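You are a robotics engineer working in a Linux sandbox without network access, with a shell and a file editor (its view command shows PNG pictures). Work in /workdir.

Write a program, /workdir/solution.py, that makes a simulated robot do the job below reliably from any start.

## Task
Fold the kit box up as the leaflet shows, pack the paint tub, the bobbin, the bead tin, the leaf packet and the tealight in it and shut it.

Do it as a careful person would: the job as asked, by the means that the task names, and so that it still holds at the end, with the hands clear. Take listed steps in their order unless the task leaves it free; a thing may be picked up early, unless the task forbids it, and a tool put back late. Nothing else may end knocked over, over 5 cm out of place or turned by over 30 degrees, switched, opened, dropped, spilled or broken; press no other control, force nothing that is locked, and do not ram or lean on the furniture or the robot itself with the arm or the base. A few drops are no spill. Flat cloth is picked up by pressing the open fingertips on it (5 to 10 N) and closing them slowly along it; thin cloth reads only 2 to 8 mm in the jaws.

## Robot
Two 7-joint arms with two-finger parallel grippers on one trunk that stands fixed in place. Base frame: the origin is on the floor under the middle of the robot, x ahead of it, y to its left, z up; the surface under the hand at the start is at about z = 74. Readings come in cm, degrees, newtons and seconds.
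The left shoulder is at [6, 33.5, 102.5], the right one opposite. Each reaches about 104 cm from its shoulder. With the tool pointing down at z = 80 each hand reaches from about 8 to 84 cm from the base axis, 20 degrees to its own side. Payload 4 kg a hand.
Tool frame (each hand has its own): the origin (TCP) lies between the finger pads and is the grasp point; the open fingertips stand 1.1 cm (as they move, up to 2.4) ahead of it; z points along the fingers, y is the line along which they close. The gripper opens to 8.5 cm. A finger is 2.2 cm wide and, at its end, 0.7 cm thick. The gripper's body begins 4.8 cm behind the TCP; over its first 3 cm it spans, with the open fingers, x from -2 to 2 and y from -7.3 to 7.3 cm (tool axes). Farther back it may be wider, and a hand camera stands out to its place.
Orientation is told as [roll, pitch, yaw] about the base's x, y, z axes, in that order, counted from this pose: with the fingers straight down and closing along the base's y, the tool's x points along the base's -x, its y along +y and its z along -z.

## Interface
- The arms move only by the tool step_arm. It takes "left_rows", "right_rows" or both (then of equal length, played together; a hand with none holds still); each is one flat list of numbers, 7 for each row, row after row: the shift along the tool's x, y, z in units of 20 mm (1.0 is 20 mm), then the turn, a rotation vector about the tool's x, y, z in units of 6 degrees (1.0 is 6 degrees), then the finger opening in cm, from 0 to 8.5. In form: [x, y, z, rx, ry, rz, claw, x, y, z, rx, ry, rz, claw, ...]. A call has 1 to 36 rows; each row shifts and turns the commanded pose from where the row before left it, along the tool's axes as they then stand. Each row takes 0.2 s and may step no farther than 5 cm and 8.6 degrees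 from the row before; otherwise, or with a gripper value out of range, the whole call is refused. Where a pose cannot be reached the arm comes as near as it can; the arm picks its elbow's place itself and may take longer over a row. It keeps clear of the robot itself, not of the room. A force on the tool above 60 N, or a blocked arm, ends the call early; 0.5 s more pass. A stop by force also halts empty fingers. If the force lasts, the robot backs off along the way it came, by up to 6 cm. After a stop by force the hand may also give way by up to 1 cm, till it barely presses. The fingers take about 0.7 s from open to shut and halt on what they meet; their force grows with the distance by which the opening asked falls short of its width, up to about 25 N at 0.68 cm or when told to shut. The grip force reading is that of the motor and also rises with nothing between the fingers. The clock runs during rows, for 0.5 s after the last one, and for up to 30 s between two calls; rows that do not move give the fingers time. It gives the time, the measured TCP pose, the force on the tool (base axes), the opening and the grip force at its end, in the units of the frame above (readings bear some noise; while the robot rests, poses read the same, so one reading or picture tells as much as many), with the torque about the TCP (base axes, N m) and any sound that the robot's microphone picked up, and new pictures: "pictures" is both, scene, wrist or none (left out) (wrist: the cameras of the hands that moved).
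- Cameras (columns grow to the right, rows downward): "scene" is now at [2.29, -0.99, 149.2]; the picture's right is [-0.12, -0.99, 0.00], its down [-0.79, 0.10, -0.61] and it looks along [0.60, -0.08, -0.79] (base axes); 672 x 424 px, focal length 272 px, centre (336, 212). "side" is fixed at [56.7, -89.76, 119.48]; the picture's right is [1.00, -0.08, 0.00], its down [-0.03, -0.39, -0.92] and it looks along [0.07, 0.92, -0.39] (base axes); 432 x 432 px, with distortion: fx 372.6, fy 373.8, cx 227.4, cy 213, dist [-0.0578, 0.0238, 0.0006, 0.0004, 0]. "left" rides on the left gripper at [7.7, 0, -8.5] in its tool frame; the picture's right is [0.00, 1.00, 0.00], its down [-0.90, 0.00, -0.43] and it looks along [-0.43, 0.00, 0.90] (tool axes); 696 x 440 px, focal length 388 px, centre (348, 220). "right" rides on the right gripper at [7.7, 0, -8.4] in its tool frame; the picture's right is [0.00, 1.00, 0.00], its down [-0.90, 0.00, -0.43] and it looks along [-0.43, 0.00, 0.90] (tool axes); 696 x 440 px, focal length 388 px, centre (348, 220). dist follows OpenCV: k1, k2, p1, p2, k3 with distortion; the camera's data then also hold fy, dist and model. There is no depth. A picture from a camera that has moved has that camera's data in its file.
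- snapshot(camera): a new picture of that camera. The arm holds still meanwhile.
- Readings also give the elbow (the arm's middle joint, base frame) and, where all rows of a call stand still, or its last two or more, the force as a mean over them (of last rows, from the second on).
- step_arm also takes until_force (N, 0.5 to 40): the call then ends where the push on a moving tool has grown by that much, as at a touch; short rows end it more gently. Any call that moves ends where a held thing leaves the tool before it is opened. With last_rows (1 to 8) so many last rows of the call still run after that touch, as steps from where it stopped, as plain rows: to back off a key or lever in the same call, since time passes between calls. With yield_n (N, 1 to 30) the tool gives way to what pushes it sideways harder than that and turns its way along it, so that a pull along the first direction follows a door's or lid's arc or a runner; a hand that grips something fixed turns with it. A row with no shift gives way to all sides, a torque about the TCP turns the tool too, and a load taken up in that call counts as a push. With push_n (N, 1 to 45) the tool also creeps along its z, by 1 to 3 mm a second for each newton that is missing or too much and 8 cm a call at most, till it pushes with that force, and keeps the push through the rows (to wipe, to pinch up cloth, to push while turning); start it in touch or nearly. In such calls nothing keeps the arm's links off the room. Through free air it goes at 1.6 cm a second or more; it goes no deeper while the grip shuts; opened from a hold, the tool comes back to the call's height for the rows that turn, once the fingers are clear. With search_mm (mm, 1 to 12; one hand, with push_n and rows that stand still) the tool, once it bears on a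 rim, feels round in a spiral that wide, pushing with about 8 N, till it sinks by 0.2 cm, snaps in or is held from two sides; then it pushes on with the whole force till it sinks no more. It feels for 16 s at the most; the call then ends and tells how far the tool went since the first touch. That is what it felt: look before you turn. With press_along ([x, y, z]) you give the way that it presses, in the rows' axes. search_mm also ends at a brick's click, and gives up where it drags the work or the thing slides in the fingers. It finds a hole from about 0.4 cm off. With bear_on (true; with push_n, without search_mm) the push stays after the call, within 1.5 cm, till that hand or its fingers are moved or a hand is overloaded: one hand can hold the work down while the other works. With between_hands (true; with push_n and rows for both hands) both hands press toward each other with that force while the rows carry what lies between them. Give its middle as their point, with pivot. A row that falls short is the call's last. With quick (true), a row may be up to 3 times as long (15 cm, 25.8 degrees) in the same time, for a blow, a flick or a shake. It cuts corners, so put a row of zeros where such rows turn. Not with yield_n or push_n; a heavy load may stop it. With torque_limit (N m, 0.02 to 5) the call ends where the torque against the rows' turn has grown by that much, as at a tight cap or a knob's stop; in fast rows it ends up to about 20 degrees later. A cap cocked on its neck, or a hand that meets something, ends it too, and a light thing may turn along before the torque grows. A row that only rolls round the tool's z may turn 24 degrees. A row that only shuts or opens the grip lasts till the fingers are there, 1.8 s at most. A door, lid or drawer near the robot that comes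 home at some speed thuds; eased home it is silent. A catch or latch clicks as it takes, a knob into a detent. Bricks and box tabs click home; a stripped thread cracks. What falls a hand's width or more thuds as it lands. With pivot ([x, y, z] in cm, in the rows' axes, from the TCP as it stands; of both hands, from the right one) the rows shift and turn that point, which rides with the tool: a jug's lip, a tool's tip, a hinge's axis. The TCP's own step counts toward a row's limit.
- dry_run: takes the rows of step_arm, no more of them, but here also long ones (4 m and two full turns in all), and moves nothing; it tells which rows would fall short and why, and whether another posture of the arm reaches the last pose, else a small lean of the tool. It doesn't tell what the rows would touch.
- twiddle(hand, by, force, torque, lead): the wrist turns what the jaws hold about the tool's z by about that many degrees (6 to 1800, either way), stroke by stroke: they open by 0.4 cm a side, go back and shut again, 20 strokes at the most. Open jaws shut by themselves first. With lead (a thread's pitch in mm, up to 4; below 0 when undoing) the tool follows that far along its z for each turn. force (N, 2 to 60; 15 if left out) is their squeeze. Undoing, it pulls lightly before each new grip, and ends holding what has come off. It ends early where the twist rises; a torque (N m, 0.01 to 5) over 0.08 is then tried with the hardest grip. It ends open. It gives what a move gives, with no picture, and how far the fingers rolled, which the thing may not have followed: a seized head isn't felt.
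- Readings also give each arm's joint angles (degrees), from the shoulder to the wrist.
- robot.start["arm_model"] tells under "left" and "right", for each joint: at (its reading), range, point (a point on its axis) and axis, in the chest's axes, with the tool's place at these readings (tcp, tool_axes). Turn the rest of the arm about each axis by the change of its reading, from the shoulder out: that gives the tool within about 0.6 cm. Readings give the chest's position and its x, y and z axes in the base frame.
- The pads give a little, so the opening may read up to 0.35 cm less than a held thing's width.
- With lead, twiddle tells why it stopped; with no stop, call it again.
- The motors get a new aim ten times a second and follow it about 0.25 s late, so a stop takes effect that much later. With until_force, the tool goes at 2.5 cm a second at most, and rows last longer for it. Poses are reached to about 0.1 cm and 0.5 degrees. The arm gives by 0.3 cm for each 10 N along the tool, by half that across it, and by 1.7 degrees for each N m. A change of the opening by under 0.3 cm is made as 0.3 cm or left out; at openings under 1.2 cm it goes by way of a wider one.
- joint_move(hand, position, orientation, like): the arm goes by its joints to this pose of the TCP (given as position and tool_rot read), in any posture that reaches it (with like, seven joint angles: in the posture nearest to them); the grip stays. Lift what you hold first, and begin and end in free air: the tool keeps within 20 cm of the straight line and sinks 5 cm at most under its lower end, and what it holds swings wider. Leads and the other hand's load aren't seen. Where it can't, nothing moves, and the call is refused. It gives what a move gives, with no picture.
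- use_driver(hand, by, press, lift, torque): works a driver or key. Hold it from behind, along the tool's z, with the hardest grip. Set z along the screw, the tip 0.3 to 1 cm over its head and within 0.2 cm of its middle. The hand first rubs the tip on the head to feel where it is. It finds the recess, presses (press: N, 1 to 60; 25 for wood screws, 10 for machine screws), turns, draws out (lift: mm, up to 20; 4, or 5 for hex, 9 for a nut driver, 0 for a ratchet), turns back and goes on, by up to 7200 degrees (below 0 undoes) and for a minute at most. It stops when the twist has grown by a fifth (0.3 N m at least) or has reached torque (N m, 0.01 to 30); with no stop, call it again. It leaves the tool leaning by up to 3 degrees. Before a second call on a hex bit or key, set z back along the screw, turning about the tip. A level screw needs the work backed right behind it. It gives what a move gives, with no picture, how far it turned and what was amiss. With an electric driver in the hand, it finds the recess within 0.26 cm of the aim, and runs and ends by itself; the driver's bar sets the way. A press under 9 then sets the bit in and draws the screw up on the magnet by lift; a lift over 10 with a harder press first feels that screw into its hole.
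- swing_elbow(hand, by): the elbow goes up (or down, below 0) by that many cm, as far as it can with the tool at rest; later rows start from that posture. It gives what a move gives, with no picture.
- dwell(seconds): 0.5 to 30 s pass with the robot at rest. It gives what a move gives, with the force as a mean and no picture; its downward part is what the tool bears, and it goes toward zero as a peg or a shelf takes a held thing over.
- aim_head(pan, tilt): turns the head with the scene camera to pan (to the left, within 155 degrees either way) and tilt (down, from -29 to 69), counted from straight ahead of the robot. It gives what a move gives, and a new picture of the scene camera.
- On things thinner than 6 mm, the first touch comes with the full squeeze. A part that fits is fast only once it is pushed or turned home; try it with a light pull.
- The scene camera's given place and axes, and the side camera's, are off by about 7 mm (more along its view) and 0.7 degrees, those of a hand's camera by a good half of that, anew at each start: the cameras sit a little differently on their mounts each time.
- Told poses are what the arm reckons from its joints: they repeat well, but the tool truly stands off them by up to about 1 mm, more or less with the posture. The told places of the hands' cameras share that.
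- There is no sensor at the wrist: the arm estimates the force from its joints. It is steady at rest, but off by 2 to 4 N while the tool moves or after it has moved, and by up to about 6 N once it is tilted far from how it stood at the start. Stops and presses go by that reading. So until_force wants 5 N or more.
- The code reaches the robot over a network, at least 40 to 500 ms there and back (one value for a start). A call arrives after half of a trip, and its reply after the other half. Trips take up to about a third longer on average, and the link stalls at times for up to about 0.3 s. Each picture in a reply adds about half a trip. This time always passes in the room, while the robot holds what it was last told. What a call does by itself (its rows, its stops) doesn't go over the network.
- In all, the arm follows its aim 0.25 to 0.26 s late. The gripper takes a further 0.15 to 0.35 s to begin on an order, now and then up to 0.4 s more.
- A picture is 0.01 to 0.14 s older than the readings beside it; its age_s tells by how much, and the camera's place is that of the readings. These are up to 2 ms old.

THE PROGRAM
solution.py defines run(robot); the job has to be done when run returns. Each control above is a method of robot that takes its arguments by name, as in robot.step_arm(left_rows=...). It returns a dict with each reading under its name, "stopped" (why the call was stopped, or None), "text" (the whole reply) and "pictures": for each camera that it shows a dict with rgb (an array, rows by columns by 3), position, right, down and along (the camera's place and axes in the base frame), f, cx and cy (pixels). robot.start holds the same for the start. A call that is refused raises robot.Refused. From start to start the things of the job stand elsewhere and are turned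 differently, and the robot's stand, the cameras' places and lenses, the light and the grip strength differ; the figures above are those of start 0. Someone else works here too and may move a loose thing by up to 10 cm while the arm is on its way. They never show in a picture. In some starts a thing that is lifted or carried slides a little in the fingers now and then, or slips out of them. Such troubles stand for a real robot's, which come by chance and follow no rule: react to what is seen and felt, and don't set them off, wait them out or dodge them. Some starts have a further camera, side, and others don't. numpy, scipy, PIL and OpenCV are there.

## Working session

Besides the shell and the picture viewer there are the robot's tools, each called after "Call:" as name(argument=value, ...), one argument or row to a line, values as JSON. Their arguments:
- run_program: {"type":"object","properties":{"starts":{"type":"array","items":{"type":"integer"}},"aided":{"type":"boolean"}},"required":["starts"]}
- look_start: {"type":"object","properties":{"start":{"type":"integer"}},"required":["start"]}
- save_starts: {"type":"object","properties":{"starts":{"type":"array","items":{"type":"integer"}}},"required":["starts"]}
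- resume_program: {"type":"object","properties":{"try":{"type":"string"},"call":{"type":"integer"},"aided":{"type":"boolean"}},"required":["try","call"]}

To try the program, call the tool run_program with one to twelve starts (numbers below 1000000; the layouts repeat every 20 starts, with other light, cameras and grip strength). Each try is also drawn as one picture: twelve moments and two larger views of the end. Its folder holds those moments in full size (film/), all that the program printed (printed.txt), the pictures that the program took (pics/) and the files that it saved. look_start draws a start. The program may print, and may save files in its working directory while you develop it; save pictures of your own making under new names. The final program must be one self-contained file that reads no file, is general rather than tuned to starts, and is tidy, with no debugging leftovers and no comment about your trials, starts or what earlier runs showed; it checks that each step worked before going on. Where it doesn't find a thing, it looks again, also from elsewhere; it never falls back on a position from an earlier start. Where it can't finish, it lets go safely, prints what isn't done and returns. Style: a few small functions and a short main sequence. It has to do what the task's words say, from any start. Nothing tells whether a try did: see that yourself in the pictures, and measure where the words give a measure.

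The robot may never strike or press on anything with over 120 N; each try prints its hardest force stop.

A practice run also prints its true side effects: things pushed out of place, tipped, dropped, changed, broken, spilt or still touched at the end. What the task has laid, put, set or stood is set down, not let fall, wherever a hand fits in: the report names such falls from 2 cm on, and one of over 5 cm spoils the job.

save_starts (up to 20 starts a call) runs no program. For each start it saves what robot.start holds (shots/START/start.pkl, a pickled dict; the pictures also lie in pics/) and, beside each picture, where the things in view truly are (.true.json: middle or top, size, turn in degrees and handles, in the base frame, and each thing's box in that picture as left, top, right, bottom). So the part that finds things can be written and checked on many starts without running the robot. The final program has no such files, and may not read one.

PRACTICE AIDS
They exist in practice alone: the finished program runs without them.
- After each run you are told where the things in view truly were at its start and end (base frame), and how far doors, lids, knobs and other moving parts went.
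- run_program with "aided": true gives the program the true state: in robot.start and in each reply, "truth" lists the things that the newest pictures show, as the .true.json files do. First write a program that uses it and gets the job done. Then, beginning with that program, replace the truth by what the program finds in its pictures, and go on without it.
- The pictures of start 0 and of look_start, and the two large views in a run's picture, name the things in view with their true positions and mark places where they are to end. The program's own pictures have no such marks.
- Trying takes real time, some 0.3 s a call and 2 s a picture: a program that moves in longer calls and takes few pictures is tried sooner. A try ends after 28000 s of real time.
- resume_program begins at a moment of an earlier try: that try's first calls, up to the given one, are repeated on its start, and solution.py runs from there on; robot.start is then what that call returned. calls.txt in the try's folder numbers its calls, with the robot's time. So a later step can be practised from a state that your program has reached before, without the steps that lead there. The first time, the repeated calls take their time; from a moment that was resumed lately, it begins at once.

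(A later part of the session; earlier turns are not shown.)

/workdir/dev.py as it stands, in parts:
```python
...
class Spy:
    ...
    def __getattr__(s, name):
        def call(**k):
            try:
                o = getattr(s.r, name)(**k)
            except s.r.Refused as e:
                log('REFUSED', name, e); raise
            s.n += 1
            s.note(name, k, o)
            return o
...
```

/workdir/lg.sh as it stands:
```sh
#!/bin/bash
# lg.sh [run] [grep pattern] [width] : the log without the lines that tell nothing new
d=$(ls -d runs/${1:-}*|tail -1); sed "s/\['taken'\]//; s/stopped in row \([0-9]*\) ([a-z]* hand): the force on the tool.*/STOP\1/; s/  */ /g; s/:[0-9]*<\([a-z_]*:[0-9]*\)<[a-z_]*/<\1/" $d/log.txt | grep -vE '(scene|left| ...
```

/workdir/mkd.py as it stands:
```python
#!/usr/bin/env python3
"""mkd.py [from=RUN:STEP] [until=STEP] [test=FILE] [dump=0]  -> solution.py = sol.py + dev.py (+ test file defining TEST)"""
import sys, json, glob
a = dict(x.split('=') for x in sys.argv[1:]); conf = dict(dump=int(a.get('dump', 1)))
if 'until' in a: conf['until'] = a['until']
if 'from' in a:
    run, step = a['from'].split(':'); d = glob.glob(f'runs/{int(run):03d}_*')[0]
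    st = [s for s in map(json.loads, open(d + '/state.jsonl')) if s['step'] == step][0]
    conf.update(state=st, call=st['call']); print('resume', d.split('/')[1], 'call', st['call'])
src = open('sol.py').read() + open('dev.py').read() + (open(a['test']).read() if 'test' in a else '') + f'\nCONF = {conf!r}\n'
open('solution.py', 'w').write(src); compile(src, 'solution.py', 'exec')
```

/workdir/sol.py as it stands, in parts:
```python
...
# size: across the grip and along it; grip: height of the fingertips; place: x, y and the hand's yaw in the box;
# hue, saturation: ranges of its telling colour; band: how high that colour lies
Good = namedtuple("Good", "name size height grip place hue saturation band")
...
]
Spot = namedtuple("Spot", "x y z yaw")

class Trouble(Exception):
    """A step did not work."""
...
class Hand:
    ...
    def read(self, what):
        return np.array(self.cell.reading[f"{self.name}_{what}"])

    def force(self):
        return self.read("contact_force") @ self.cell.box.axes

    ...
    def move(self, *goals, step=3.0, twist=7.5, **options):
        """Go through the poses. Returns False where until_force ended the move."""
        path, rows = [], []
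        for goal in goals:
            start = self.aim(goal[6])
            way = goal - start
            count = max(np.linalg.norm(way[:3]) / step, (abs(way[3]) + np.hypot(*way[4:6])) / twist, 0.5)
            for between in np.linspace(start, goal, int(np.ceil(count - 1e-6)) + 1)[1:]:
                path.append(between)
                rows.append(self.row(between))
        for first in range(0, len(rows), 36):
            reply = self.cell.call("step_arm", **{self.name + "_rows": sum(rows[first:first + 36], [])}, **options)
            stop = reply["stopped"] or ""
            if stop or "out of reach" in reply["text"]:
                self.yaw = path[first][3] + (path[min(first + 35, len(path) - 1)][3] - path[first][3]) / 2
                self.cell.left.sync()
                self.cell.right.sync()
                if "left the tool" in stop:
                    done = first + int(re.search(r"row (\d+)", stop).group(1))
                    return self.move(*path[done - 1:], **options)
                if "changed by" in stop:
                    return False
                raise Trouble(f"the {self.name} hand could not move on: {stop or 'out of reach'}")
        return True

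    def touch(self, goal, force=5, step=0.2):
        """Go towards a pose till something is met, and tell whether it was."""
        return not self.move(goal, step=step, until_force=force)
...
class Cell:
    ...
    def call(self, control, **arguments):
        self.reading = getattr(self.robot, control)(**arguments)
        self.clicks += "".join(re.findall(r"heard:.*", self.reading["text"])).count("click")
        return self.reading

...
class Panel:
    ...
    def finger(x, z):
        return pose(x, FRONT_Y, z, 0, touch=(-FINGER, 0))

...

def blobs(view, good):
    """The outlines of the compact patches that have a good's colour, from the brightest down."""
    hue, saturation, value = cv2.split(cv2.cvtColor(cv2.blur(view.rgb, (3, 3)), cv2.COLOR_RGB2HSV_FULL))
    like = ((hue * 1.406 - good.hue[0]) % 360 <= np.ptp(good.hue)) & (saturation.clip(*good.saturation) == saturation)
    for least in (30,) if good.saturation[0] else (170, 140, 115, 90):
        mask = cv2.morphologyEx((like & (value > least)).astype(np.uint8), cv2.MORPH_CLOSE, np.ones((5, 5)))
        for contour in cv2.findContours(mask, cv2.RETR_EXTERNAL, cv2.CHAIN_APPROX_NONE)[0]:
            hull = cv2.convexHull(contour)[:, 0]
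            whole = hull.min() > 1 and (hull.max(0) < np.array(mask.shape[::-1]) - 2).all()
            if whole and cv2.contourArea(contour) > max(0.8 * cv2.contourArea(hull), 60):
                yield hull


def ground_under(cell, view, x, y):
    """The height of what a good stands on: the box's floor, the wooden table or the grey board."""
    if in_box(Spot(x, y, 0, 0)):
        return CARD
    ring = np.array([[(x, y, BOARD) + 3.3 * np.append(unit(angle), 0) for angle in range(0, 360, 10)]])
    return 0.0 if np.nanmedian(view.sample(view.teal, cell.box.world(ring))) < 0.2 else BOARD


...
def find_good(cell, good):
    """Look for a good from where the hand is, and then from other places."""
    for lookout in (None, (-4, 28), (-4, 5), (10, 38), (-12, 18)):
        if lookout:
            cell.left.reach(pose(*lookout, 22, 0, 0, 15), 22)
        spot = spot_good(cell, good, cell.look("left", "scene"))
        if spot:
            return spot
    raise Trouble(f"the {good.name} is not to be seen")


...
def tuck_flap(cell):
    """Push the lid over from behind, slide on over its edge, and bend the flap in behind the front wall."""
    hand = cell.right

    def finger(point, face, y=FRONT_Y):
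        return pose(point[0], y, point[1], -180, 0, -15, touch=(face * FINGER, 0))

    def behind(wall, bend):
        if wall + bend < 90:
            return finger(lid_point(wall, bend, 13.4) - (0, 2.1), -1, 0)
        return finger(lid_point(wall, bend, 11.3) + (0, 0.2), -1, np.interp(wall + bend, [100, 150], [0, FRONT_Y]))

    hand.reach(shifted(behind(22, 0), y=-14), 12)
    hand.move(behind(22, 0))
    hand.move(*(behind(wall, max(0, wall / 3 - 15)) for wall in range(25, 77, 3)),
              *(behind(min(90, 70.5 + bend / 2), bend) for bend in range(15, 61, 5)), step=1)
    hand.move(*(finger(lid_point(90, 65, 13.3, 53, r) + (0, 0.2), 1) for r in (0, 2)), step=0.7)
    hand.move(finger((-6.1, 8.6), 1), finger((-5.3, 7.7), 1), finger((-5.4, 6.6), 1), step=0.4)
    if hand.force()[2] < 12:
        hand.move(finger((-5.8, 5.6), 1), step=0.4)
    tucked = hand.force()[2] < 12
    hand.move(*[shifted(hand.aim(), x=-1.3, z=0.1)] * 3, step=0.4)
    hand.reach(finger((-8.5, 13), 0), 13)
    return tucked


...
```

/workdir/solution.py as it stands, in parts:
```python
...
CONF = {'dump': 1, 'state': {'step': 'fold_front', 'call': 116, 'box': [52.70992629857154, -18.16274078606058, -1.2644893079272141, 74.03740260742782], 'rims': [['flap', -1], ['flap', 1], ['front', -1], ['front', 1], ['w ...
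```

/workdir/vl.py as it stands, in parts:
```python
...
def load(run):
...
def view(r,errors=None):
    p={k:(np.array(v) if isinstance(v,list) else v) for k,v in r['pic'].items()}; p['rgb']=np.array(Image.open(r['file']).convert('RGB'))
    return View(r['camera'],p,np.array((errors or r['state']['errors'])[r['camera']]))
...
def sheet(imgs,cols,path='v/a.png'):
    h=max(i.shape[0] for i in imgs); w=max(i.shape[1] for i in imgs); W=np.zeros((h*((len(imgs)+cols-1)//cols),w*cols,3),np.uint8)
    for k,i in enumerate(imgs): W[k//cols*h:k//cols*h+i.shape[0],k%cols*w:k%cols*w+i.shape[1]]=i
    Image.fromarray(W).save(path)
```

View /workdir/v/a.png

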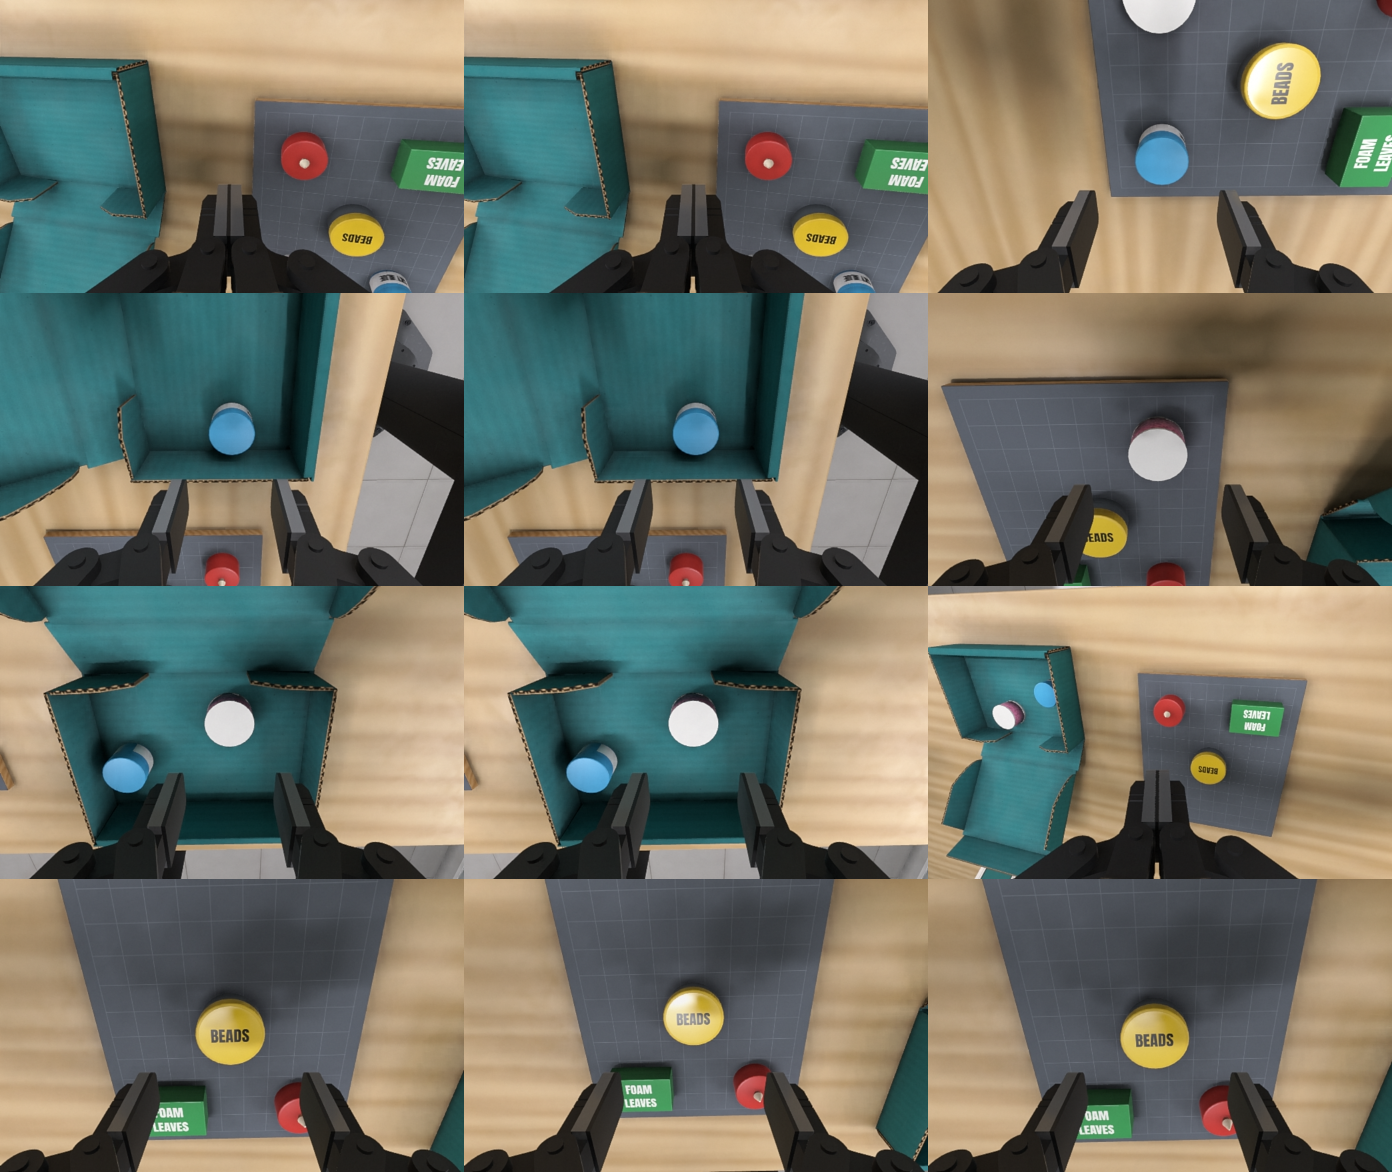

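```bash
cd /workdir && python3 - <<'EOF'
s=open('sol.py').read()
a=s.index('def blobs'); b=s.index('def ground_under')
s=s[:a]+'''def blobs(view, good):
    """The outlines of the patches that have a good's colour, from its purest shade to its faintest."""
    hue, saturation, value = cv2.split(cv2.cvtColor(cv2.blur(view.rgb, (3, 3)), cv2.COLOR_RGB2HSV_FULL))
    for share in (1.0, 0.8, 0.65, 0.5):
        if good.hue:
            mask = ((hue * 1.406 - good.hue[0]) % 360 <= np.ptp(good.hue)) & (saturation > share * good.purity)
        else:
            mask = (saturation < 45) & (value > share * good.purity)
        mask = cv2.morphologyEx(mask.astype(np.uint8), cv2.MORPH_CLOSE, np.ones((3, 3)))
        for contour in cv2.findContours(mask, cv2.RETR_EXTERNAL, cv2.CHAIN_APPROX_NONE)[0]:
            hull = cv2.convexHull(contour)[:, 0]
            whole = hull.min() > 1 and (hull.max(0) < np.array(mask.shape[::-1]) - 2).all()
            if whole and cv2.contourArea(contour) > max(0.7 * cv2.contourArea(hull), 60):
                yield hull


'''+s[b:]
a=s.index('# hue, saturation: ranges'); b=s.index('Spot = namedtuple')
s=s[:a]+'''# hue: range of its telling colour, none for white; purity: least saturation or whiteness; band: the colour's height
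Good = namedtuple("Good", "name size height grip place hue purity band")
GOODS = [
    Good("paint tub", (3.6, 3.6), 3.0, 1.4, (-1.3, 6.2, 90), (195, 220), 130, 2.5),
    Good("bobbin", (4.0, 4.0), 2.4, 0.9, (3.3, -2.7, 180), None, 180, 2.3),
    Good("bead tin", (4.6, 4.6), 2.2, 0.8, (3.0, 3.7, 180), (41, 65), 150, 1.8),
    Good("leaf packet", (3.6, 5.6), 2.0, 0.6, (-1.9, 0.0, 180), (105, 165), 80, 1.0),
    Good("tealight", (3.8, 3.8), 1.9, 0.6, (-0.7, -6.1, 90), (348, 372), 130, 0.9),
]
'''+s[b:]
open('sol.py','w').write(s)
EOF
python3 t4.py 57 268 | grep -v '^ *[0-9]*. *- *| *- *| *- *| *- *| *- *$' | head -30; python3 t4.py shots | grep -c MISS;  python3 t4.py shots | grep MISS | head -20; ./mkd.py from=57:pack_goods
```

```text
268s  0.12,-0.24,0.9 |        -        |        -        |  0.43, 0.05,0.9 a -0 |  0.17,-0.04,0.9
269l        -        |        -        | -0.15, 0.07,0.9 |        -             | -0.05, 0.15,0.9
272l        -        |        -        | -0.16, 0.07,0.9 |        -             | -0.06, 0.15,0.9
273s  0.12,-0.24,0.9 |        -        |        -        |  0.39,-0.04,0.9 a -0 |  0.16,-0.04,0.9
275l -0.06,-0.16,0.9 |        -        | -0.10,-0.05,0.9 |        -             |        -       
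285l -0.06, 0.03,0.2 |        -        |        -        |        -             |        -       
286s  0.29, 0.17,0.2 |  0.15,-0.07,0.9 |  0.20,-0.07,0.9 |  0.37,-0.04,0.9 a -0 |  0.26,-0.09,0.9
287l -0.03, 0.05,0.2 |        -        |        -        |        -             |        -       
288s  0.23, 0.25,0.2 |  0.19,-0.05,0.9 |  0.20,-0.09,0.9 |  0.37,-0.04,0.9 a -1 |  0.29, 0.00,0.9
290l        -        |  0.08,-0.01,0.9 |        -        |        -             |        -       
300l  0.12, 0.17,0.2 | -0.04,-0.00,0.2 |        -        |        -             |        -       
301s  0.29, 0.19,0.2 |  0.06, 0.13,0.2 |        -        |  0.38,-0.04,0.9 a -0 |  0.29,-0.08,0.9
302l  0.10, 0.14,0.2 | -0.03, 0.00,0.2 |        -        |        -             |        -       
303s  0.29, 0.18,0.2 | -0.05, 0.09,0.2 |        -        |  0.41,-0.04,0.9 a -1 |  0.29, 0.00,0.9
305l -0.16,-0.30,0.2 | -0.27, 0.07,0.2 | -0.16, 0.05,0.9 | -0.04, 0.15,0.9 a  1 | -0.06, 0.12,0.9
306s  0.29, 0.18,0.2 | -0.07, 0.16,0.2 |  0.20,-0.07,0.9 |  0.42,-0.04,0.9 a -0 |  0.33,-0.06,0.9
308l        -        |        -        |  0.13, 0.05,0.9 |        -             |        -       
310l        -        |        -        |  0.11, 0.05,0.9 |        -             | -0.07, 0.51,0.9
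311s  0.30, 0.18,0.2 | -0.07, 0.17,0.2 |  0.21,-0.10,0.9 |  0.40,-0.04,0.9 a -1 |  0.34,-0.06,0.9
313l        -        |        -        |  0.15, 0.09,0.9 |        -             |        -       
315l        -        |        -        |  0.07, 0.09,0.9 |        -             |        -       
316s  0.29, 0.18,0.2 | -0.07, 0.17,0.2 |  0.21,-0.07,0.9 |  0.42,-0.05,0.9 a -1 |  0.30, 0.00,0.9
318l        -        |        -        |  0.14, 0.06,0.9 |        -             |        -       
320l        -        |        -        |  0.13, 0.07,0.9 |        -             |        -       
321s  0.29, 0.18,0.2 | -0.07, 0.16,0.2 |  0.20,-0.08,0.9 |  0.44,-0.04,0.9 a -1 |  0.33,-0.06,0.9
323l        -        |        -        |  0.14, 0.07,0.9 |        -             |        -       
325l        -        |        -        |  0.10, 0.06,0.9 |        -             |        -       
326s  0.30, 0.18,0.2 | -0.06, 0.16,0.2 |  0.06,-0.04,0.9 |  0.42, 0.07,0.9 a -1 |  0.30, 0.00,0.9
328l        -        |        -        |  0.10, 0.06,0.9 |        -             |        -       
330s  0.29, 0.18,0.2 | -0.06, 0.17,0.2 |  0.20,-0.10,0.9 |  0.40,-0.04,0.9 a  0 |  0.33, 0.07,0.9
14
 0s -0.32, 1.22,0.9 |  0.41, 1.15,0.9 |  0.06, 1.14,0.9 |      MISS            |  0.07, 1.18,0.9
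 1s -0.23, 0.86,0.9 |  0.21, 0.80,0.9 |  0.06, 0.65,0.9 |      MISS            | -0.07, 0.72,0.9
 5s  0.26, 0.16,0.9 |  0.46, 0.23,0.9 |  0.22, 0.34,0.9 |      MISS            |  0.27, 0.29,0.9
 5l -0.53,-0.23,0.9 |      MISS       | -0.29,-0.01,0.9 | -0.13,-0.28,0.9 a -1 | -0.23,-0.10,0.9
 7s  0.62, 0.62,0.9 |  0.77, 0.50,0.9 |  0.59, 0.58,0.9 |      MISS            |  0.61, 0.39,0.9
 8s -0.44,-0.96,0.9 | -0.14,-1.01,0.9 | -0.21,-1.00,0.9 |      MISS            | -0.10,-0.78,0.9
10s -0.47,-0.69,0.9 | -0.36,-0.92,0.9 | -0.44,-0.70,0.9 |      MISS            | -0.36,-0.75,0.9
11s  0.42, 1.55,0.9 |  0.73, 1.45,0.9 |  0.27, 1.43,0.9 |      MISS            |  0.43, 1.27,0.9
11l -0.21,-0.19,0.9 | -0.26,-0.36,0.9 | -0.40,-0.24,0.9 |      MISS            |      MISS      
14l  0.08, 0.21,0.9 |  0.09, 0.28,0.9 |      MISS       |        -             |        -       
15s  0.65, 0.21,0.9 |  1.03,-0.00,0.9 |  0.62,-0.00,0.9 |      MISS            |  0.49,-0.08,0.9
16s -0.28, 0.66,0.9 | -0.27, 0.58,0.9 | -0.46, 0.57,0.9 |      MISS            | -0.39, 0.45,0.9
16l  0.38, 0.13,0.9 |  0.38, 0.27,0.9 |  0.48, 0.19,0.9 |      MISS            |      MISS      
17l  0.38, 0.20,0.9 |  0.46, 0.35,0.9 |      MISS       |        -             |        -       
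resume 057_start9 call 270
```

Call:
resume_program(
  try="057_start9",
  call=270,
  aided=true,
)

```text
start 9: the program ran to its end; ended at 635 s after 37 calls; force stops 0; side effects: none; picture: runs/058_start9/film.png
truly, at the start (base frame, cm): kit box middle [52.5, -18.0, 74.1], turned -90.0 degrees; paint tub middle [61.0, 16.0, 76.4], turned -90.0 degrees; kit box inside top [52.7, -18.0, 74.3], turned -90.0 degrees; bobbin middle [61.0, 6.0, 76.1], turned -90.0 degrees; bead tin middle [53.5, 11.0, 76.0], turned -90.0 degrees; leaf packet middle [46.0, 16.0, 75.9], turned -90.0 degrees; tealight middle [46.0, 5.5, 76.4], turned -90.0 degrees; kit box right side middle [52.5, -30.1, 74.1], turned to 0.0 degrees (shut 90.0, open 0.0); kit box right front ear middle [42.8, -30.1, 74.1], turned to -0.0 degrees (shut 90.0, open 0.0); goods work board middle [53.5, 11.0, 74.4], turned -90.0 degrees; kit box front wall middle [42.9, -18.0, 74.1], turned to -0.0 degrees (shut 90.0, open 0.0); kit box wall top middle [40.1, -18.0, 74.1], turned to -0.0 degrees (shut 90.0, open 0.0); kit box inner wall middle [37.4, -18.0, 74.1], turned to -0.0 degrees (shut 90.0, open 0.0); kit box right back ear middle [62.1, -30.1, 74.1], turned to 0.0 degrees (shut 90.0, open 0.0); kit box back wall middle [62.2, -18.0, 74.1], turned to -0.0 degrees (shut 90.0, open 0.0); kit box left side middle [52.5, -5.9, 74.1], turned to 0.0 degrees (shut 90.0, open 0.0)
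truly, at the end (base frame, cm): kit box middle [45.6, -18.6, 74.1], turned -90.0 degrees; paint tub middle [44.6, -12.1, 75.8], turned -90.0 degrees; kit box inside top [45.8, -18.6, 74.3], turned -90.0 degrees; bobbin middle [49.0, -21.1, 75.5], turned -90.0 degrees; bead tin middle [53.5, 11.0, 76.0], turned -90.0 degrees; leaf packet middle [46.0, 16.0, 75.9], turned -90.0 degrees; tealight middle [46.0, 5.5, 76.4], turned -90.0 degrees; kit box right lid wing middle [61.2, -27.8, 82.7], turned to 90.0 degrees (shut 90.0, open 0.0); kit box lid middle [62.1, -18.6, 81.0], turned to -0.4 degrees (shut 90.0, open 0.0); kit box wall top middle [38.7, -18.5, 79.1], turned to 82.0 degrees (shut 90.0, open 0.0); kit box lid flap middle [67.4, -18.7, 86.9], turned to 56.8 degrees (shut 90.0, open 0.0); kit box right back ear middle [52.6, -25.5, 76.7], turned to 86.6 degrees (shut 90.0, open 0.0); kit box right side middle [45.6, -28.3, 76.6], turned to 88.8 degrees (shut 90.0, open 0.0); kit box left lid wing middle [61.3, -9.4, 82.7], turned to 88.3 degrees (shut 90.0, open 0.0); kit box back wall middle [54.7, -18.6, 75.6], turned to 36.5 degrees (shut 90.0, open 0.0); kit box left back ear middle [52.6, -11.6, 76.7], turned to 87.0 degrees (shut 90.0, open 0.0)
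truly, parts that move: kit box right side turns from 90 (shut) to 0 (open) degrees: 0 at the start, 0 to 88.8 on the way, 88.8 at the end; kit box right front ear turns from 90 (shut) to 0 (open) degrees: -0 at the start, -0 to 92.1 on the way, 89.6 at the end; kit box front wall turns from 90 (shut) to 0 (open) degrees: -0 at the start, -0 to 90.7 on the way, 89.5 at the end; kit box wall top turns from 90 (shut) to 0 (open) degrees: -0 at the start, -0 to 98.3 on the way, 82 at the end; kit box inner wall turns from 90 (shut) to 0 (open) degrees: -0 at the start, -0.8 to 109.9 on the way, 97 at the end; kit box right back ear turns from 90 (shut) to 0 (open) degrees: 0 at the start, 0 to 87.5 on the way, 86.6 at the end; kit box back wall turns from 90 (shut) to 0 (open) degrees: -0 at the start, -0 to 90.8 on the way, 36.5 at the end; kit box left side turns from 90 (shut) to 0 (open) degrees: 0 at the start, 0 to 90.6 on the way, 88.8 at the end
TROUBLE pack_goods the left hand could not move on: out of reach
```

```bash
cd /workdir && tail -9 runs/058_start9/log.txt | cut -c1-420; grep -n "joint" runs/058_start9/printed.txt | head; python3 - <<'EOF'
import pickle
s=pickle.load(open('/workdir/shots/9/start.pkl','rb'))
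import json; print(json.dumps(s['arm_model']['left'],default=lambda o:o.tolist())); print(s['text'][:1500])
EOF
```

```text
#301 0s [find_good:722<pack_goods:777] scene |    ['taken']
#302 0s [find_good:722<pack_goods:777] left |    ['taken']
#303 0s [find_good:722<pack_goods:777] scene |    ['taken']
#304 631s [reach:190<find_good:721<pack_goods] L(3.24,-2.59,20.63) e(6.9,-31.3,-1.5) F(-0,-1,0) g4.56 |    ['left hand out of reach, approached as far as the arm can: row 4 (row 4: joint 4 at its end (1 is at the shoulder); short by 1.4 cm and 0.0 degrees)']
TROUBLE the left hand could not move on: out of reach
#305 0s [] scene |    ['taken']
#306 634s [let_go:844] L(3.24,-2.59,20.36) F(-0,-1,0) |    
#307 635s [let_go:844] R(8.00,-19.03,18.05) F(0,1,-2) |    
==== trouble (after call 307) LS=89 RS=89 LFE=90 LBE=87 RBE=87 WT=82 LW=88 RW=90 IW=97 RFE=90 BW=36 FL=57 FW=90
{"at": [-10.79, 25.41, -35.28, 89.05, 15.16, 70.57, 152.82], "range": [[-175.0, 175.0], [-126.0, 126.0], [-175.0, 175.0], [2.0, 145.0], [-175.0, 175.0], [-117.0, 117.0], [-175.0, 175.0]], "point": [[6.0, 33.0, -12.84], [5.9, 33.53, 0.0], [14.65, 35.84, 19.0], [23.29, 36.96, 38.16], [40.55, 27.47, 31.33], [49.44, 22.92, 27.78], [49.37, 22.9, 11.04]], "axis": [[0.0, 0.0, -1.0], [-0.1872, 0.9823, 0.0], [0.4215, 0.0803, 0.9032], [0.3597, 0.8996, -0.2478], [0.8393, -0.428, -0.3353], [0.4538, 0.8911, -0.0015], [-0.0032, -0.0001, -1.0]], "slides": [false, false, false, false, false, false, false], "tcp": [49.33, 22.9, -3.17], "tool_axes": [[-1.0, -0.0033, 0.0032], [-0.0033, 1.0, -0.0001], [-0.0032, -0.0001, -1.0]]}
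t: 0.0
left_position: [49.33, 22.91, 99.3]
left_tool_rot: [0.0, 0.2, 0.2]
left_contact_force: [0.0, 0.0, 0.0]
left_ft_torque: [0.0, 0.0, 0.0]
left_grip_width: 8.52
left_finger_force: 0.0
left_joint angles: [-10.8, 25.4, -35.3, 89.0, 15.2, 70.6, 152.8]
left_elbow: [23.31, 36.99, 140.61]
right_position: [47.94, -25.59, 100.69]
right_tool_rot: [-0.1, 0.0, 0.0]
right_contact_force: [0.0, 0.0, 0.0]
right_ft_torque: [0.0, 0.0, 0.0]
right_grip_width: 8.52
right_finger_force: 0.0
right_joint angles: [-25.9, 27.0, -53.9, 90.8, 22.6, 73.8, 148.5]
right_elbow: [22.4, -41.9, 140.2]
chest position: [0.01, -0.0, 102.47]
chest axes: [[1.0, 0.0, 0.0], [0.0, 1.0, 0.0], [0.0, 0.0, 1.0]]
head pan, tilt: [-6.3, 55.5]
```

View /workdir/runs/058_start9/film.png

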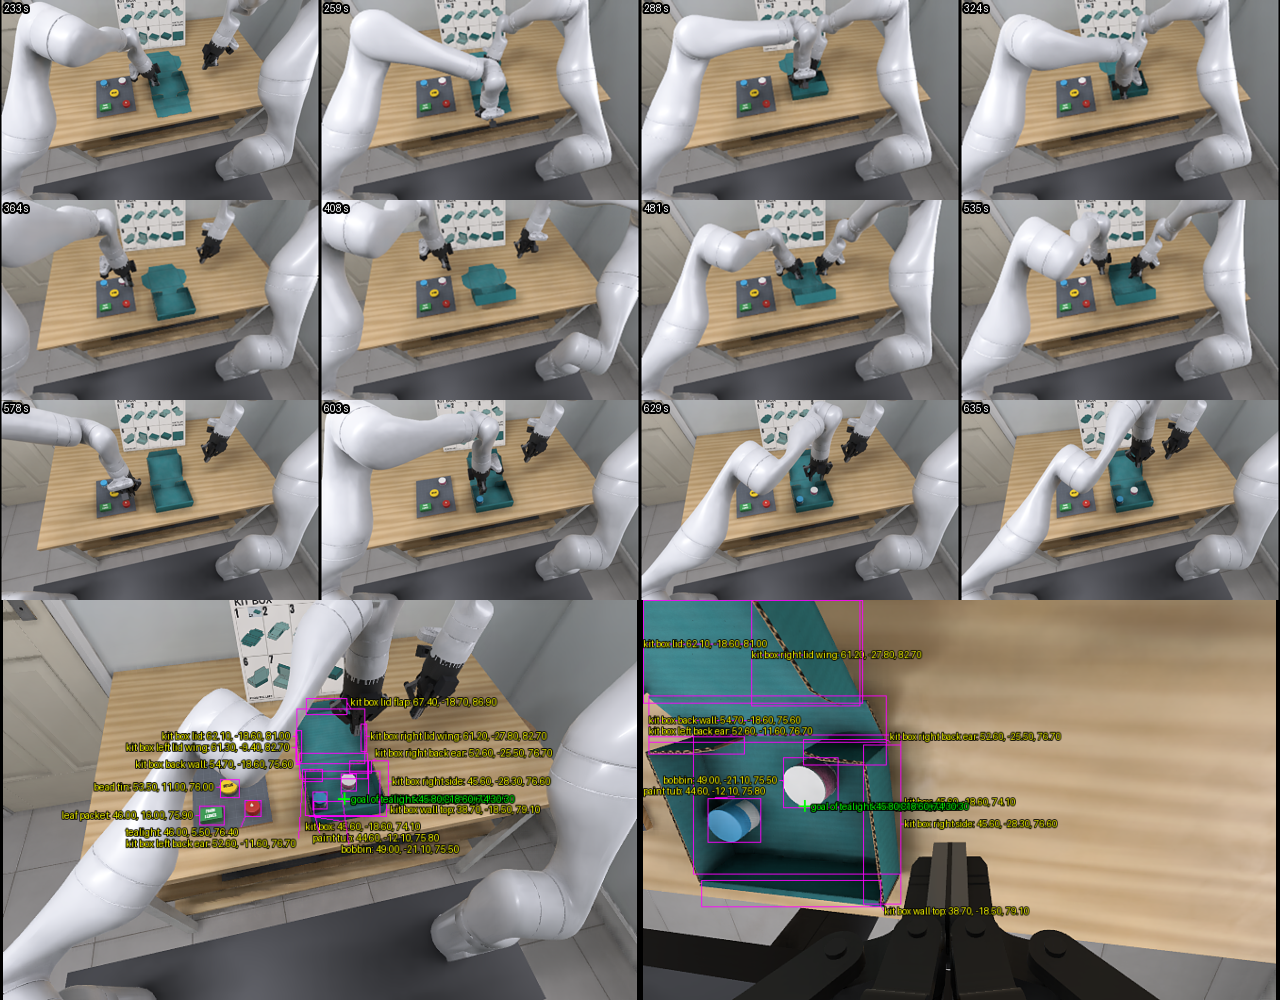

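```bash
cd /workdir && sed -i 's/cell.left.reach(pose(\*lookout, 22, 0, 0, 15), 22)/cell.left.reach(pose(*lookout, 22, 0, 0, 15), 11)/' sol.py && ./mkd.py from=57:pack_goods
```

```text
resume 057_start9 call 270
```

Call:
resume_program(
  try="057_start9",
  call=270,
  aided=true,
)

```text
start 9: the program ran to its end; ended at 764 s after 104 calls; force stops 0; side effects: none; picture: runs/059_start9/film.png
truly, at the start (base frame, cm): kit box middle [52.5, -18.0, 74.1], turned -90.0 degrees; paint tub middle [61.0, 16.0, 76.4], turned -90.0 degrees; kit box inside top [52.7, -18.0, 74.3], turned -90.0 degrees; bobbin middle [61.0, 6.0, 76.1], turned -90.0 degrees; bead tin middle [53.5, 11.0, 76.0], turned -90.0 degrees; leaf packet middle [46.0, 16.0, 75.9], turned -90.0 degrees; tealight middle [46.0, 5.5, 76.4], turned -90.0 degrees; kit box right side middle [52.5, -30.1, 74.1], turned to 0.0 degrees (shut 90.0, open 0.0); kit box right front ear middle [42.8, -30.1, 74.1], turned to -0.0 degrees (shut 90.0, open 0.0); goods work board middle [53.5, 11.0, 74.4], turned -90.0 degrees; kit box front wall middle [42.9, -18.0, 74.1], turned to -0.0 degrees (shut 90.0, open 0.0); kit box wall top middle [40.1, -18.0, 74.1], turned to -0.0 degrees (shut 90.0, open 0.0); kit box inner wall middle [37.4, -18.0, 74.1], turned to -0.0 degrees (shut 90.0, open 0.0); kit box right back ear middle [62.1, -30.1, 74.1], turned to 0.0 degrees (shut 90.0, open 0.0); kit box back wall middle [62.2, -18.0, 74.1], turned to -0.0 degrees (shut 90.0, open 0.0); kit box left side middle [52.5, -5.9, 74.1], turned to 0.0 degrees (shut 90.0, open 0.0)
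truly, at the end (base frame, cm): kit box middle [45.6, -18.6, 74.1], turned -90.0 degrees; paint tub middle [44.5, -12.0, 75.8], turned -90.0 degrees; kit box inside top [45.8, -18.6, 74.3], turned -90.0 degrees; bobbin middle [49.1, -21.1, 75.5], turned -90.0 degrees; bead tin middle [48.8, -14.7, 75.4], turned -90.0 degrees; leaf packet middle [44.1, -18.4, 75.3], turned 0.0 degrees; tealight middle [45.1, -24.5, 75.8], turned -90.0 degrees; kit box right side middle [45.6, -28.3, 76.6], turned to 89.0 degrees (shut 90.0, open 0.0); kit box right lid wing middle [54.6, -27.9, 84.8], turned to 89.2 degrees (shut 90.0, open 0.0); kit box left side middle [45.6, -8.9, 76.6], turned to 89.0 degrees (shut 90.0, open 0.0); kit box left front ear middle [38.8, -11.8, 76.7], turned to 89.6 degrees (shut 90.0, open 0.0); kit box right back ear middle [52.5, -25.6, 76.6], turned to 87.5 degrees (shut 90.0, open 0.0); kit box left lid wing middle [54.7, -9.4, 84.8], turned to 88.3 degrees (shut 90.0, open 0.0); kit box wall top middle [38.7, -18.6, 79.1], turned to 85.9 degrees (shut 90.0, open 0.0); kit box inner wall middle [39.1, -18.6, 76.7], turned to 93.2 degrees (shut 90.0, open 0.0); kit box front wall middle [38.4, -18.6, 76.6], turned to 89.4 degrees (shut 90.0, open 0.0)
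truly, parts that move: kit box right side turns from 90 (shut) to 0 (open) degrees: 0 at the start, 0 to 89 on the way, 89 at the end; kit box right front ear turns from 90 (shut) to 0 (open) degrees: -0 at the start, -0 to 89.6 on the way, 89.6 at the end; kit box front wall turns from 90 (shut) to 0 (open) degrees: -0 at the start, -0 to 90.5 on the way, 89.4 at the end; kit box wall top turns from 90 (shut) to 0 (open) degrees: -0 at the start, -0 to 85.9 on the way, 85.9 at the end; kit box inner wall turns from 90 (shut) to 0 (open) degrees: -0 at the start, -0 to 97 on the way, 93.2 at the end; kit box right back ear turns from 90 (shut) to 0 (open) degrees: 0 at the start, 0 to 87.5 on the way, 87.5 at the end; kit box back wall turns from 90 (shut) to 0 (open) degrees: -0 at the start, -0 to 46.5 on the way, 46.4 at the end; kit box left side turns from 90 (shut) to 0 (open) degrees: 0 at the start, 0 to 89 on the way, 89 at the end
```

```bash
cd /workdir && ./lg.sh | tail -62
```

```text
#277 586s [touch<carry:761] L(14.69,34.51,2.34) F(-0,0,0) g6.04 | 
#278 588s [grip<carry:763] L(14.69,34.51,1.92) F(-1,0,0) g3.6 | 
#279 589s [carry:768<pack_goods:780] L(14.65,34.51,7.91) F(0,-1,-1) g3.6 | 
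#280 592s [carry:768<pack_goods:780] L(-1.28,17.14,7.90) F(-2,-1,1) g3.6 | FW=90 IW=97 
#281 594s [carry:768<pack_goods:780] L(-1.32,6.26,7.85) F(0,-0,0) g3.6 | 
#282 598s [touch<carry:769] L(-1.33,6.31,1.71) F(1,0,0) g3.6 | 
#283 599s [grip<carry:770] L(-1.33,6.32,1.93) F(1,1,0) g4.24 | 
#284 602s [pack_goods:781] L(-1.25,6.32,11.05) F(0,-1,-0) g4.24 | 
#291 609s [carry:760<pack_goods:780] L(14.91,24.68,4.15) F(-0,-0,1) g6.44 | 
#292 611s [touch<carry:761] L(14.90,24.74,1.80) F(0,-0,1) g6.44 | 
#293 613s [grip<carry:763] L(14.89,24.73,1.36) F(0,-1,2) g3.96 | 
#294 615s [carry:768<pack_goods:780] L(14.91,24.71,7.37) F(0,-1,-0) g3.96 | 
#295 617s [carry:768<pack_goods:780] L(3.35,17.14,7.43) F(-0,0,0) g3.96 | 
#296 620s [carry:768<pack_goods:780] L(3.28,-2.58,7.39) F(-1,0,-0) g3.96 | 
#297 623s [touch<carry:769] L(3.22,-2.57,1.26) F(-1,-0,1) g3.96 | 
#298 624s [grip<carry:770] L(3.25,-2.58,1.43) F(-1,-0,1) g4.56 | 
#299 627s [pack_goods:781] L(3.27,-2.59,11.03) F(-0,-1,0) g4.56 | 
#309 644s [carry:760<pack_goods:780] L(7.29,29.64,3.89) F(-1,-0,1) g7.0 | 
#310 646s [touch<carry:761] L(7.34,29.60,1.77) F(-0,0,1) g7.0 | 
#311 648s [grip<carry:763] L(7.35,29.60,1.24) F(-0,0,1) g4.6 | 
#312 649s [carry:768<pack_goods:780] L(7.30,29.61,7.39) F(1,-1,0) g4.6 | 
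#313 651s [carry:768<pack_goods:780] L(2.98,17.10,7.29) F(1,-1,-1) g4.6 | 
#314 654s [carry:768<pack_goods:780] L(2.92,3.79,7.34) F(-1,-0,-0) g4.6 | 
#315 657s [touch<carry:769] L(2.91,3.80,1.22) F(0,-0,-0) g4.6 | 
#316 658s [grip<carry:770] L(2.91,3.79,1.38) F(0,-0,0) g5.24 | 
#317 661s [pack_goods:781] L(2.94,3.82,11.07) F(-1,0,-1) g5.24 | 
#322 666s [reach<carry:756] L(0.09,34.50,8.05) F(1,-1,1) g6.04 | RFE=90 
#324 668s [carry:760<pack_goods:780] L(-0.45,34.60,3.54) F(2,-1,1) g6.04 | 
#325 670s [touch<carry:761] L(-0.35,34.59,1.56) F(0,-0,2) g6.04 | 
#326 672s [grip<carry:763] L(-0.37,34.60,1.19) F(0,-0,2) g3.24 | 
#327 673s [carry:768<pack_goods:780] L(-0.42,34.59,7.13) F(-0,-1,-1) g3.24 | 
#328 676s [carry:768<pack_goods:780] L(-1.98,17.09,7.07) F(0,-1,1) g3.24 | 
#329 679s [carry:768<pack_goods:780] L(-2.00,0.14,7.06) F(-0,-0,-0) g3.24 | 
#330 683s [touch<carry:769] L(-1.98,0.08,0.94) F(-0,-1,1) g3.24 | 
#331 684s [grip<carry:770] L(-1.98,0.06,1.12) F(-0,-0,0) g4.24 | 
#332 686s [pack_goods:781] L(-1.97,0.10,11.17) F(-1,-1,-1) g4.24 | 
#339 694s [carry:760<pack_goods:780] L(-0.30,23.99,3.49) F(1,-0,0) g6.24 | 
#340 695s [touch<carry:761] L(-0.28,24.01,1.54) F(-0,-1,1) g6.24 | 
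#341 697s [grip<carry:763] L(-0.30,24.00,1.14) F(-0,-1,1) g3.72 | 
#342 699s [carry:768<pack_goods:780] L(-0.30,24.06,7.21) F(0,-1,-1) g3.72 | 
#343 700s [carry:768<pack_goods:780] L(-0.76,17.15,7.17) F(-1,-0,1) g3.72 | 
#344 704s [carry:768<pack_goods:780] L(-0.78,-6.05,7.20) F(0,-1,-1) g3.72 | 
#345 707s [touch<carry:769] L(-0.78,-6.00,1.04) F(1,-0,-0) g3.72 | 
#346 709s [grip<carry:770] L(-0.78,-6.00,1.17) F(1,-0,-0) g4.4 | 
#347 711s [pack_goods:781] L(-0.77,-6.01,11.08) F(0,-2,0) g4.4 | 
==== shut_box (after call 349) LS=89 RS=89 LFE=90 LBE=87 RBE=87 WT=82 LW=88 RW=90 BW=36 FL=57 FW=90 IW=97 RFE=90
#354 720s [reach<held_down:380] L(-7.57,8.37,6.20) F(1,-0,-1) | box(0.13,-0.12) y0.5 
#355 722s [press<held_down:381] L(-7.41,8.37,5.10) e(0.2,-0.1,-0.8) F(-0,2,21) | LFE=91 FW=90 WT=84 IW=95 
#359 726s [reach<tuck_flap:807] R(25.26,-13.90,4.90) F(1,1,-1) | box(0.17,-0.20) y0.2 
#360 728s [tuck_flap:808<shut_box:825] R(25.16,-0.07,4.82) F(0,-1,-1) | 
#361 736s [tuck_flap:809<shut_box:825] R(4.59,0.96,15.91) e(6.1,-3.6,4.9) F(3,-0,-2) | LID=19 
#362 740s [tuck_flap:809<shut_box:825] R(-1.65,4.42,11.17) F(1,1,1) | LBE=90 LID=59 
#363 742s [tuck_flap:811<shut_box:825] R(-8.01,4.37,10.25) e(-0.2,-0.1,0.2) F(0,1,0) | LID=61 FL=58 
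#364 745s [tuck_flap:812<shut_box:825] R(-6.72,4.41,6.79) e(-0.2,-0.1,0.2) F(-2,0,-0) | LID=75 FL=96 
#365 747s [tuck_flap:814<shut_box:825] R(-7.10,4.44,5.85) e(-0.2,-0.1,0.3) F(-2,0,3) | WT=86 IW=93 LID=77 FL=92 
#366 749s [tuck_flap:816<shut_box:825] R(-8.38,4.41,5.88) e(-0.2,-0.1,0.2) F(0,-0,-2) | FL=73 
#367 751s [reach<tuck_flap:817] R(-8.67,4.42,13.19) e(-0.2,-0.1,0.2) F(1,1,0) | LBE=88 BW=46 FL=57 
#368 752s [release<held_down:388] L(-7.52,8.47,9.89) e(-0.2,0.1,-1.2) F(-1,-1,-1) | LFE=90 FW=89 LID=41 
#370 756s [reach:190<shut_box:827] R(-3.64,-0.07,8.16) F(0,2,-0) | RBE=88 
#371 759s [touch:182<shut_box:828] R(-3.62,-0.07,5.23) F(1,1,-1) | 
==== done (after call 374) LS=89 RS=89 LFE=90 LBE=88 RBE=88 WT=86 LW=88 RW=90 BW=46 FL=57 FW=89 IW=93 RFE=90 LID=41
runs/059_start9 374 764.1 s snapshot 09:58:25
```

```bash
cd /workdir && ls runs/059_start9/film | tail -14 | tr '\n' ' '; sed -n '/^#35[5-9]\|^#36/p' runs/059_start9/log.txt | cut -c1-220; python3 - <<'EOF'
from vl import *
R=load(59)
sel=[r for r in R if r['call']>=348]
print([(r['call'],r['camera']) for r in sel])
sheet([cv2.resize(view(r).rgb,(464,293)) for r in sel[:12]],3)
EOF
```

```text
00_573s.png 01_578s.png 02_603s.png 03_627s.png 04_636s.png 05_662s.png 06_687s.png 07_688s.png 08_716s.png 09_722s.png 10_764s.png 11_764s.png #355 722s [press:197<held_down:381<shut_box] L(-7.41,8.37,5.10) e(0.2,-0.1,-0.8) F(-0,2,21) | LFE=91 FW=90 WT=84 IW=95   
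#356 0s [track:329<held_down:382<shut_box] scene |    ['taken']
#357 0s [track:329<held_down:382<shut_box] left |    ['taken']
#358 0s [track:329<held_down:382<shut_box] right |    ['taken']
#359 726s [reach:190<tuck_flap:807<shut_box] R(25.26,-13.90,4.90) F(1,1,-1) |  box(0.17,-0.20) y0.2  
#360 728s [tuck_flap:808<shut_box:825] R(25.16,-0.07,4.82) F(0,-1,-1) |    
#361 736s [tuck_flap:809<shut_box:825] R(4.59,0.96,15.91) e(6.1,-3.6,4.9) F(3,-0,-2) | LID=19   
#362 740s [tuck_flap:809<shut_box:825] R(-1.65,4.42,11.17) F(1,1,1) | LBE=90 LID=59   
#363 742s [tuck_flap:811<shut_box:825] R(-8.01,4.37,10.25) e(-0.2,-0.1,0.2) F(0,1,0) | LID=61 FL=58   
#364 745s [tuck_flap:812<shut_box:825] R(-6.72,4.41,6.79) e(-0.2,-0.1,0.2) F(-2,0,-0) | LID=75 FL=96   
#365 747s [tuck_flap:814<shut_box:825] R(-7.10,4.44,5.85) e(-0.2,-0.1,0.3) F(-2,0,3) | WT=86 IW=93 LID=77 FL=92   
#366 749s [tuck_flap:816<shut_box:825] R(-8.38,4.41,5.88) e(-0.2,-0.1,0.2) F(0,-0,-2) | FL=73   
#367 751s [reach:190<tuck_flap:817<shut_box] R(-8.67,4.42,13.19) e(-0.2,-0.1,0.2) F(1,1,0) | LBE=88 BW=46 FL=57   
#368 752s [release:201<held_down:388<shut_box] L(-7.52,8.47,9.89) e(-0.2,0.1,-1.2) F(-1,-1,-1) | LFE=90 FW=89 LID=41   
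#369 754s [reach:190<park:205<held_down] L(-7.42,19.01,11.96) F(-2,-3,0) |    
[(348, 'left'), (349, 'scene'), (351, 'scene'), (352, 'left'), (353, 'right'), (356, 'scene'), (357, 'left'), (358, 'right'), (373, 'right'), (374, 'scene')]
```

View /workdir/v/a.png

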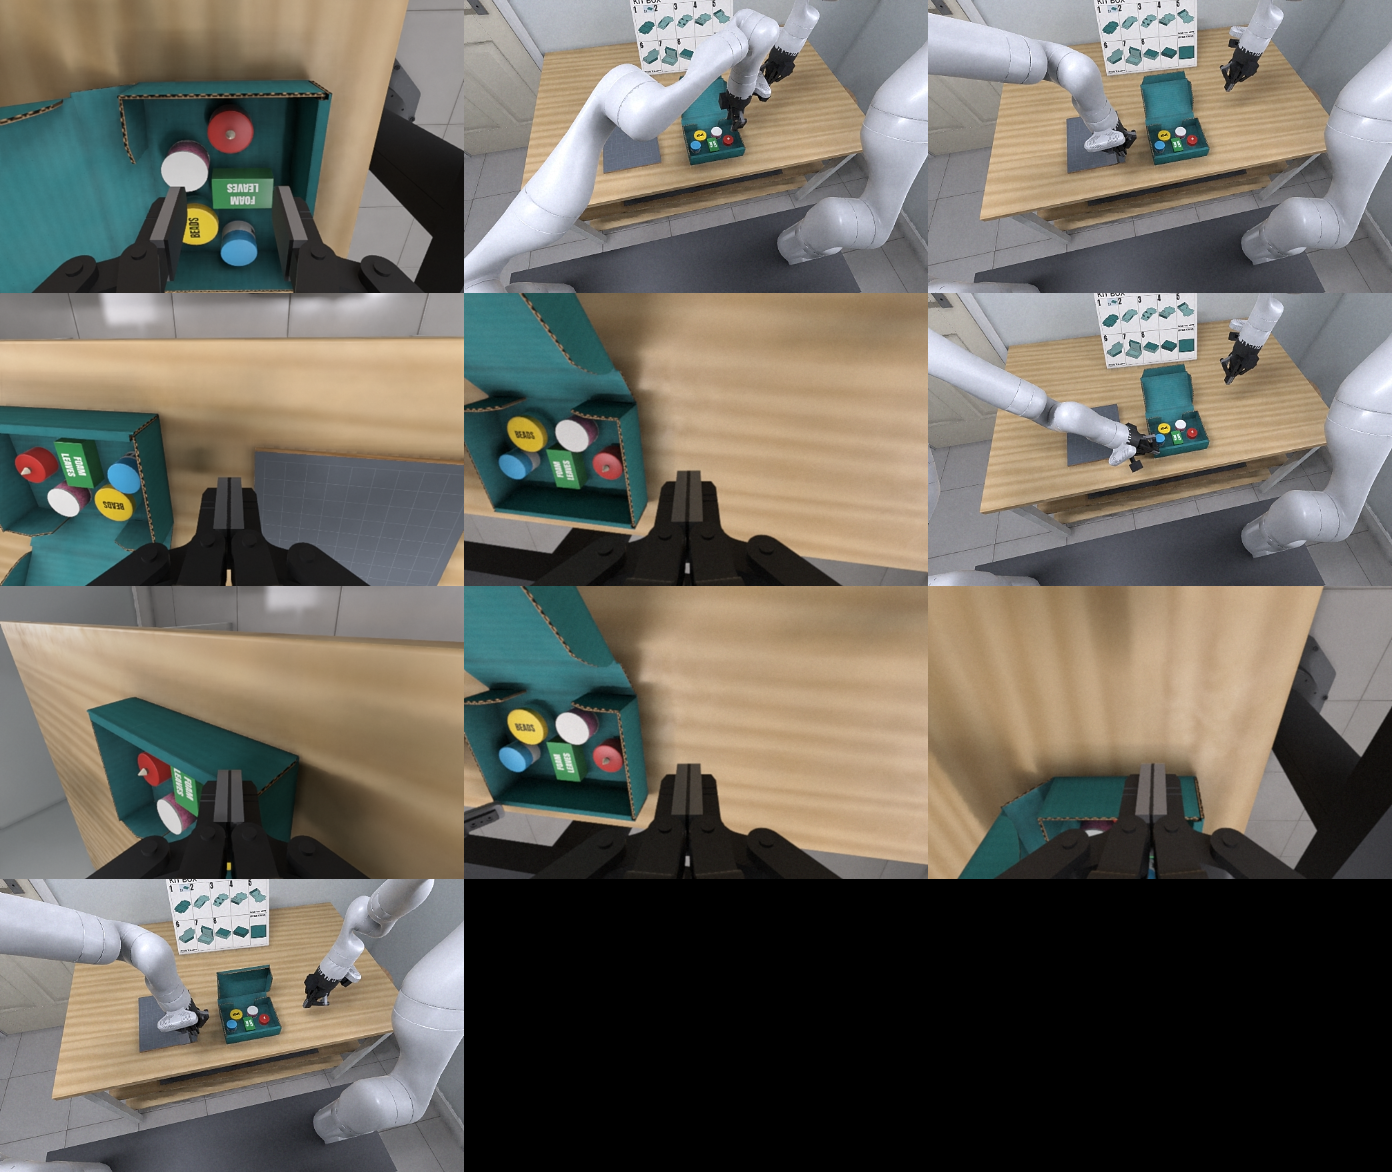

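```bash
cd /workdir && python3 - <<'EOF'
s=open('sol.py').read()
s=s.replace('''                raise Trouble(f"the {self.name} hand could not move on: {stop or 'out of reach'}")
        return True
''','''                raise Trouble(f"the {self.name} hand could not move on: {stop or 'out of reach'}")
        if np.linalg.norm(self.force()) < 3.5:
            self.tcp = self.read("position")
        return True
''')
s=s.replace('''    hand.move(finger((-6.1, 8.6), 1), finger((-5.3, 7.7), 1), finger((-5.4, 6.6), 1), step=0.4)
    if hand.force()[2] < 12:
        hand.move(finger((-5.8, 5.6), 1), step=0.4)
''','''    hand.move(finger((-6.0, 8.7), 1), finger((-4.85, 7.8), 1), step=0.4)
    hand.move(finger((-4.9, 6.6), 1), step=0.4)
    if hand.force()[2] < 12:
        hand.move(finger((-5.5, 5.6), 1), step=0.4)
''')
open('sol.py','w').write(s)
d=open('dev.py').read()
d=d.replace('''        def call(**k):
            try:''','''        def call(**k):
            if name == 'step_arm' and CONF.get('pics'):
                f = sys._getframe(1)
                while f and f.f_code.co_name not in CONF['pics']: f = f.f_back
                if f: k['pictures'] = 'both'
            try:''')
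open('dev.py','w').write(d)
m=open('mkd.py').read()
m=m.replace("if 'until' in a:","if 'pics' in a: conf['pics'] = a['pics'].split(',')\nif 'until' in a:")
open('mkd.py','w').write(m)
EOF
./mkd.py from=59:shut_box pics=tuck_flap
```

```text
resume 059_start9 call 349
```

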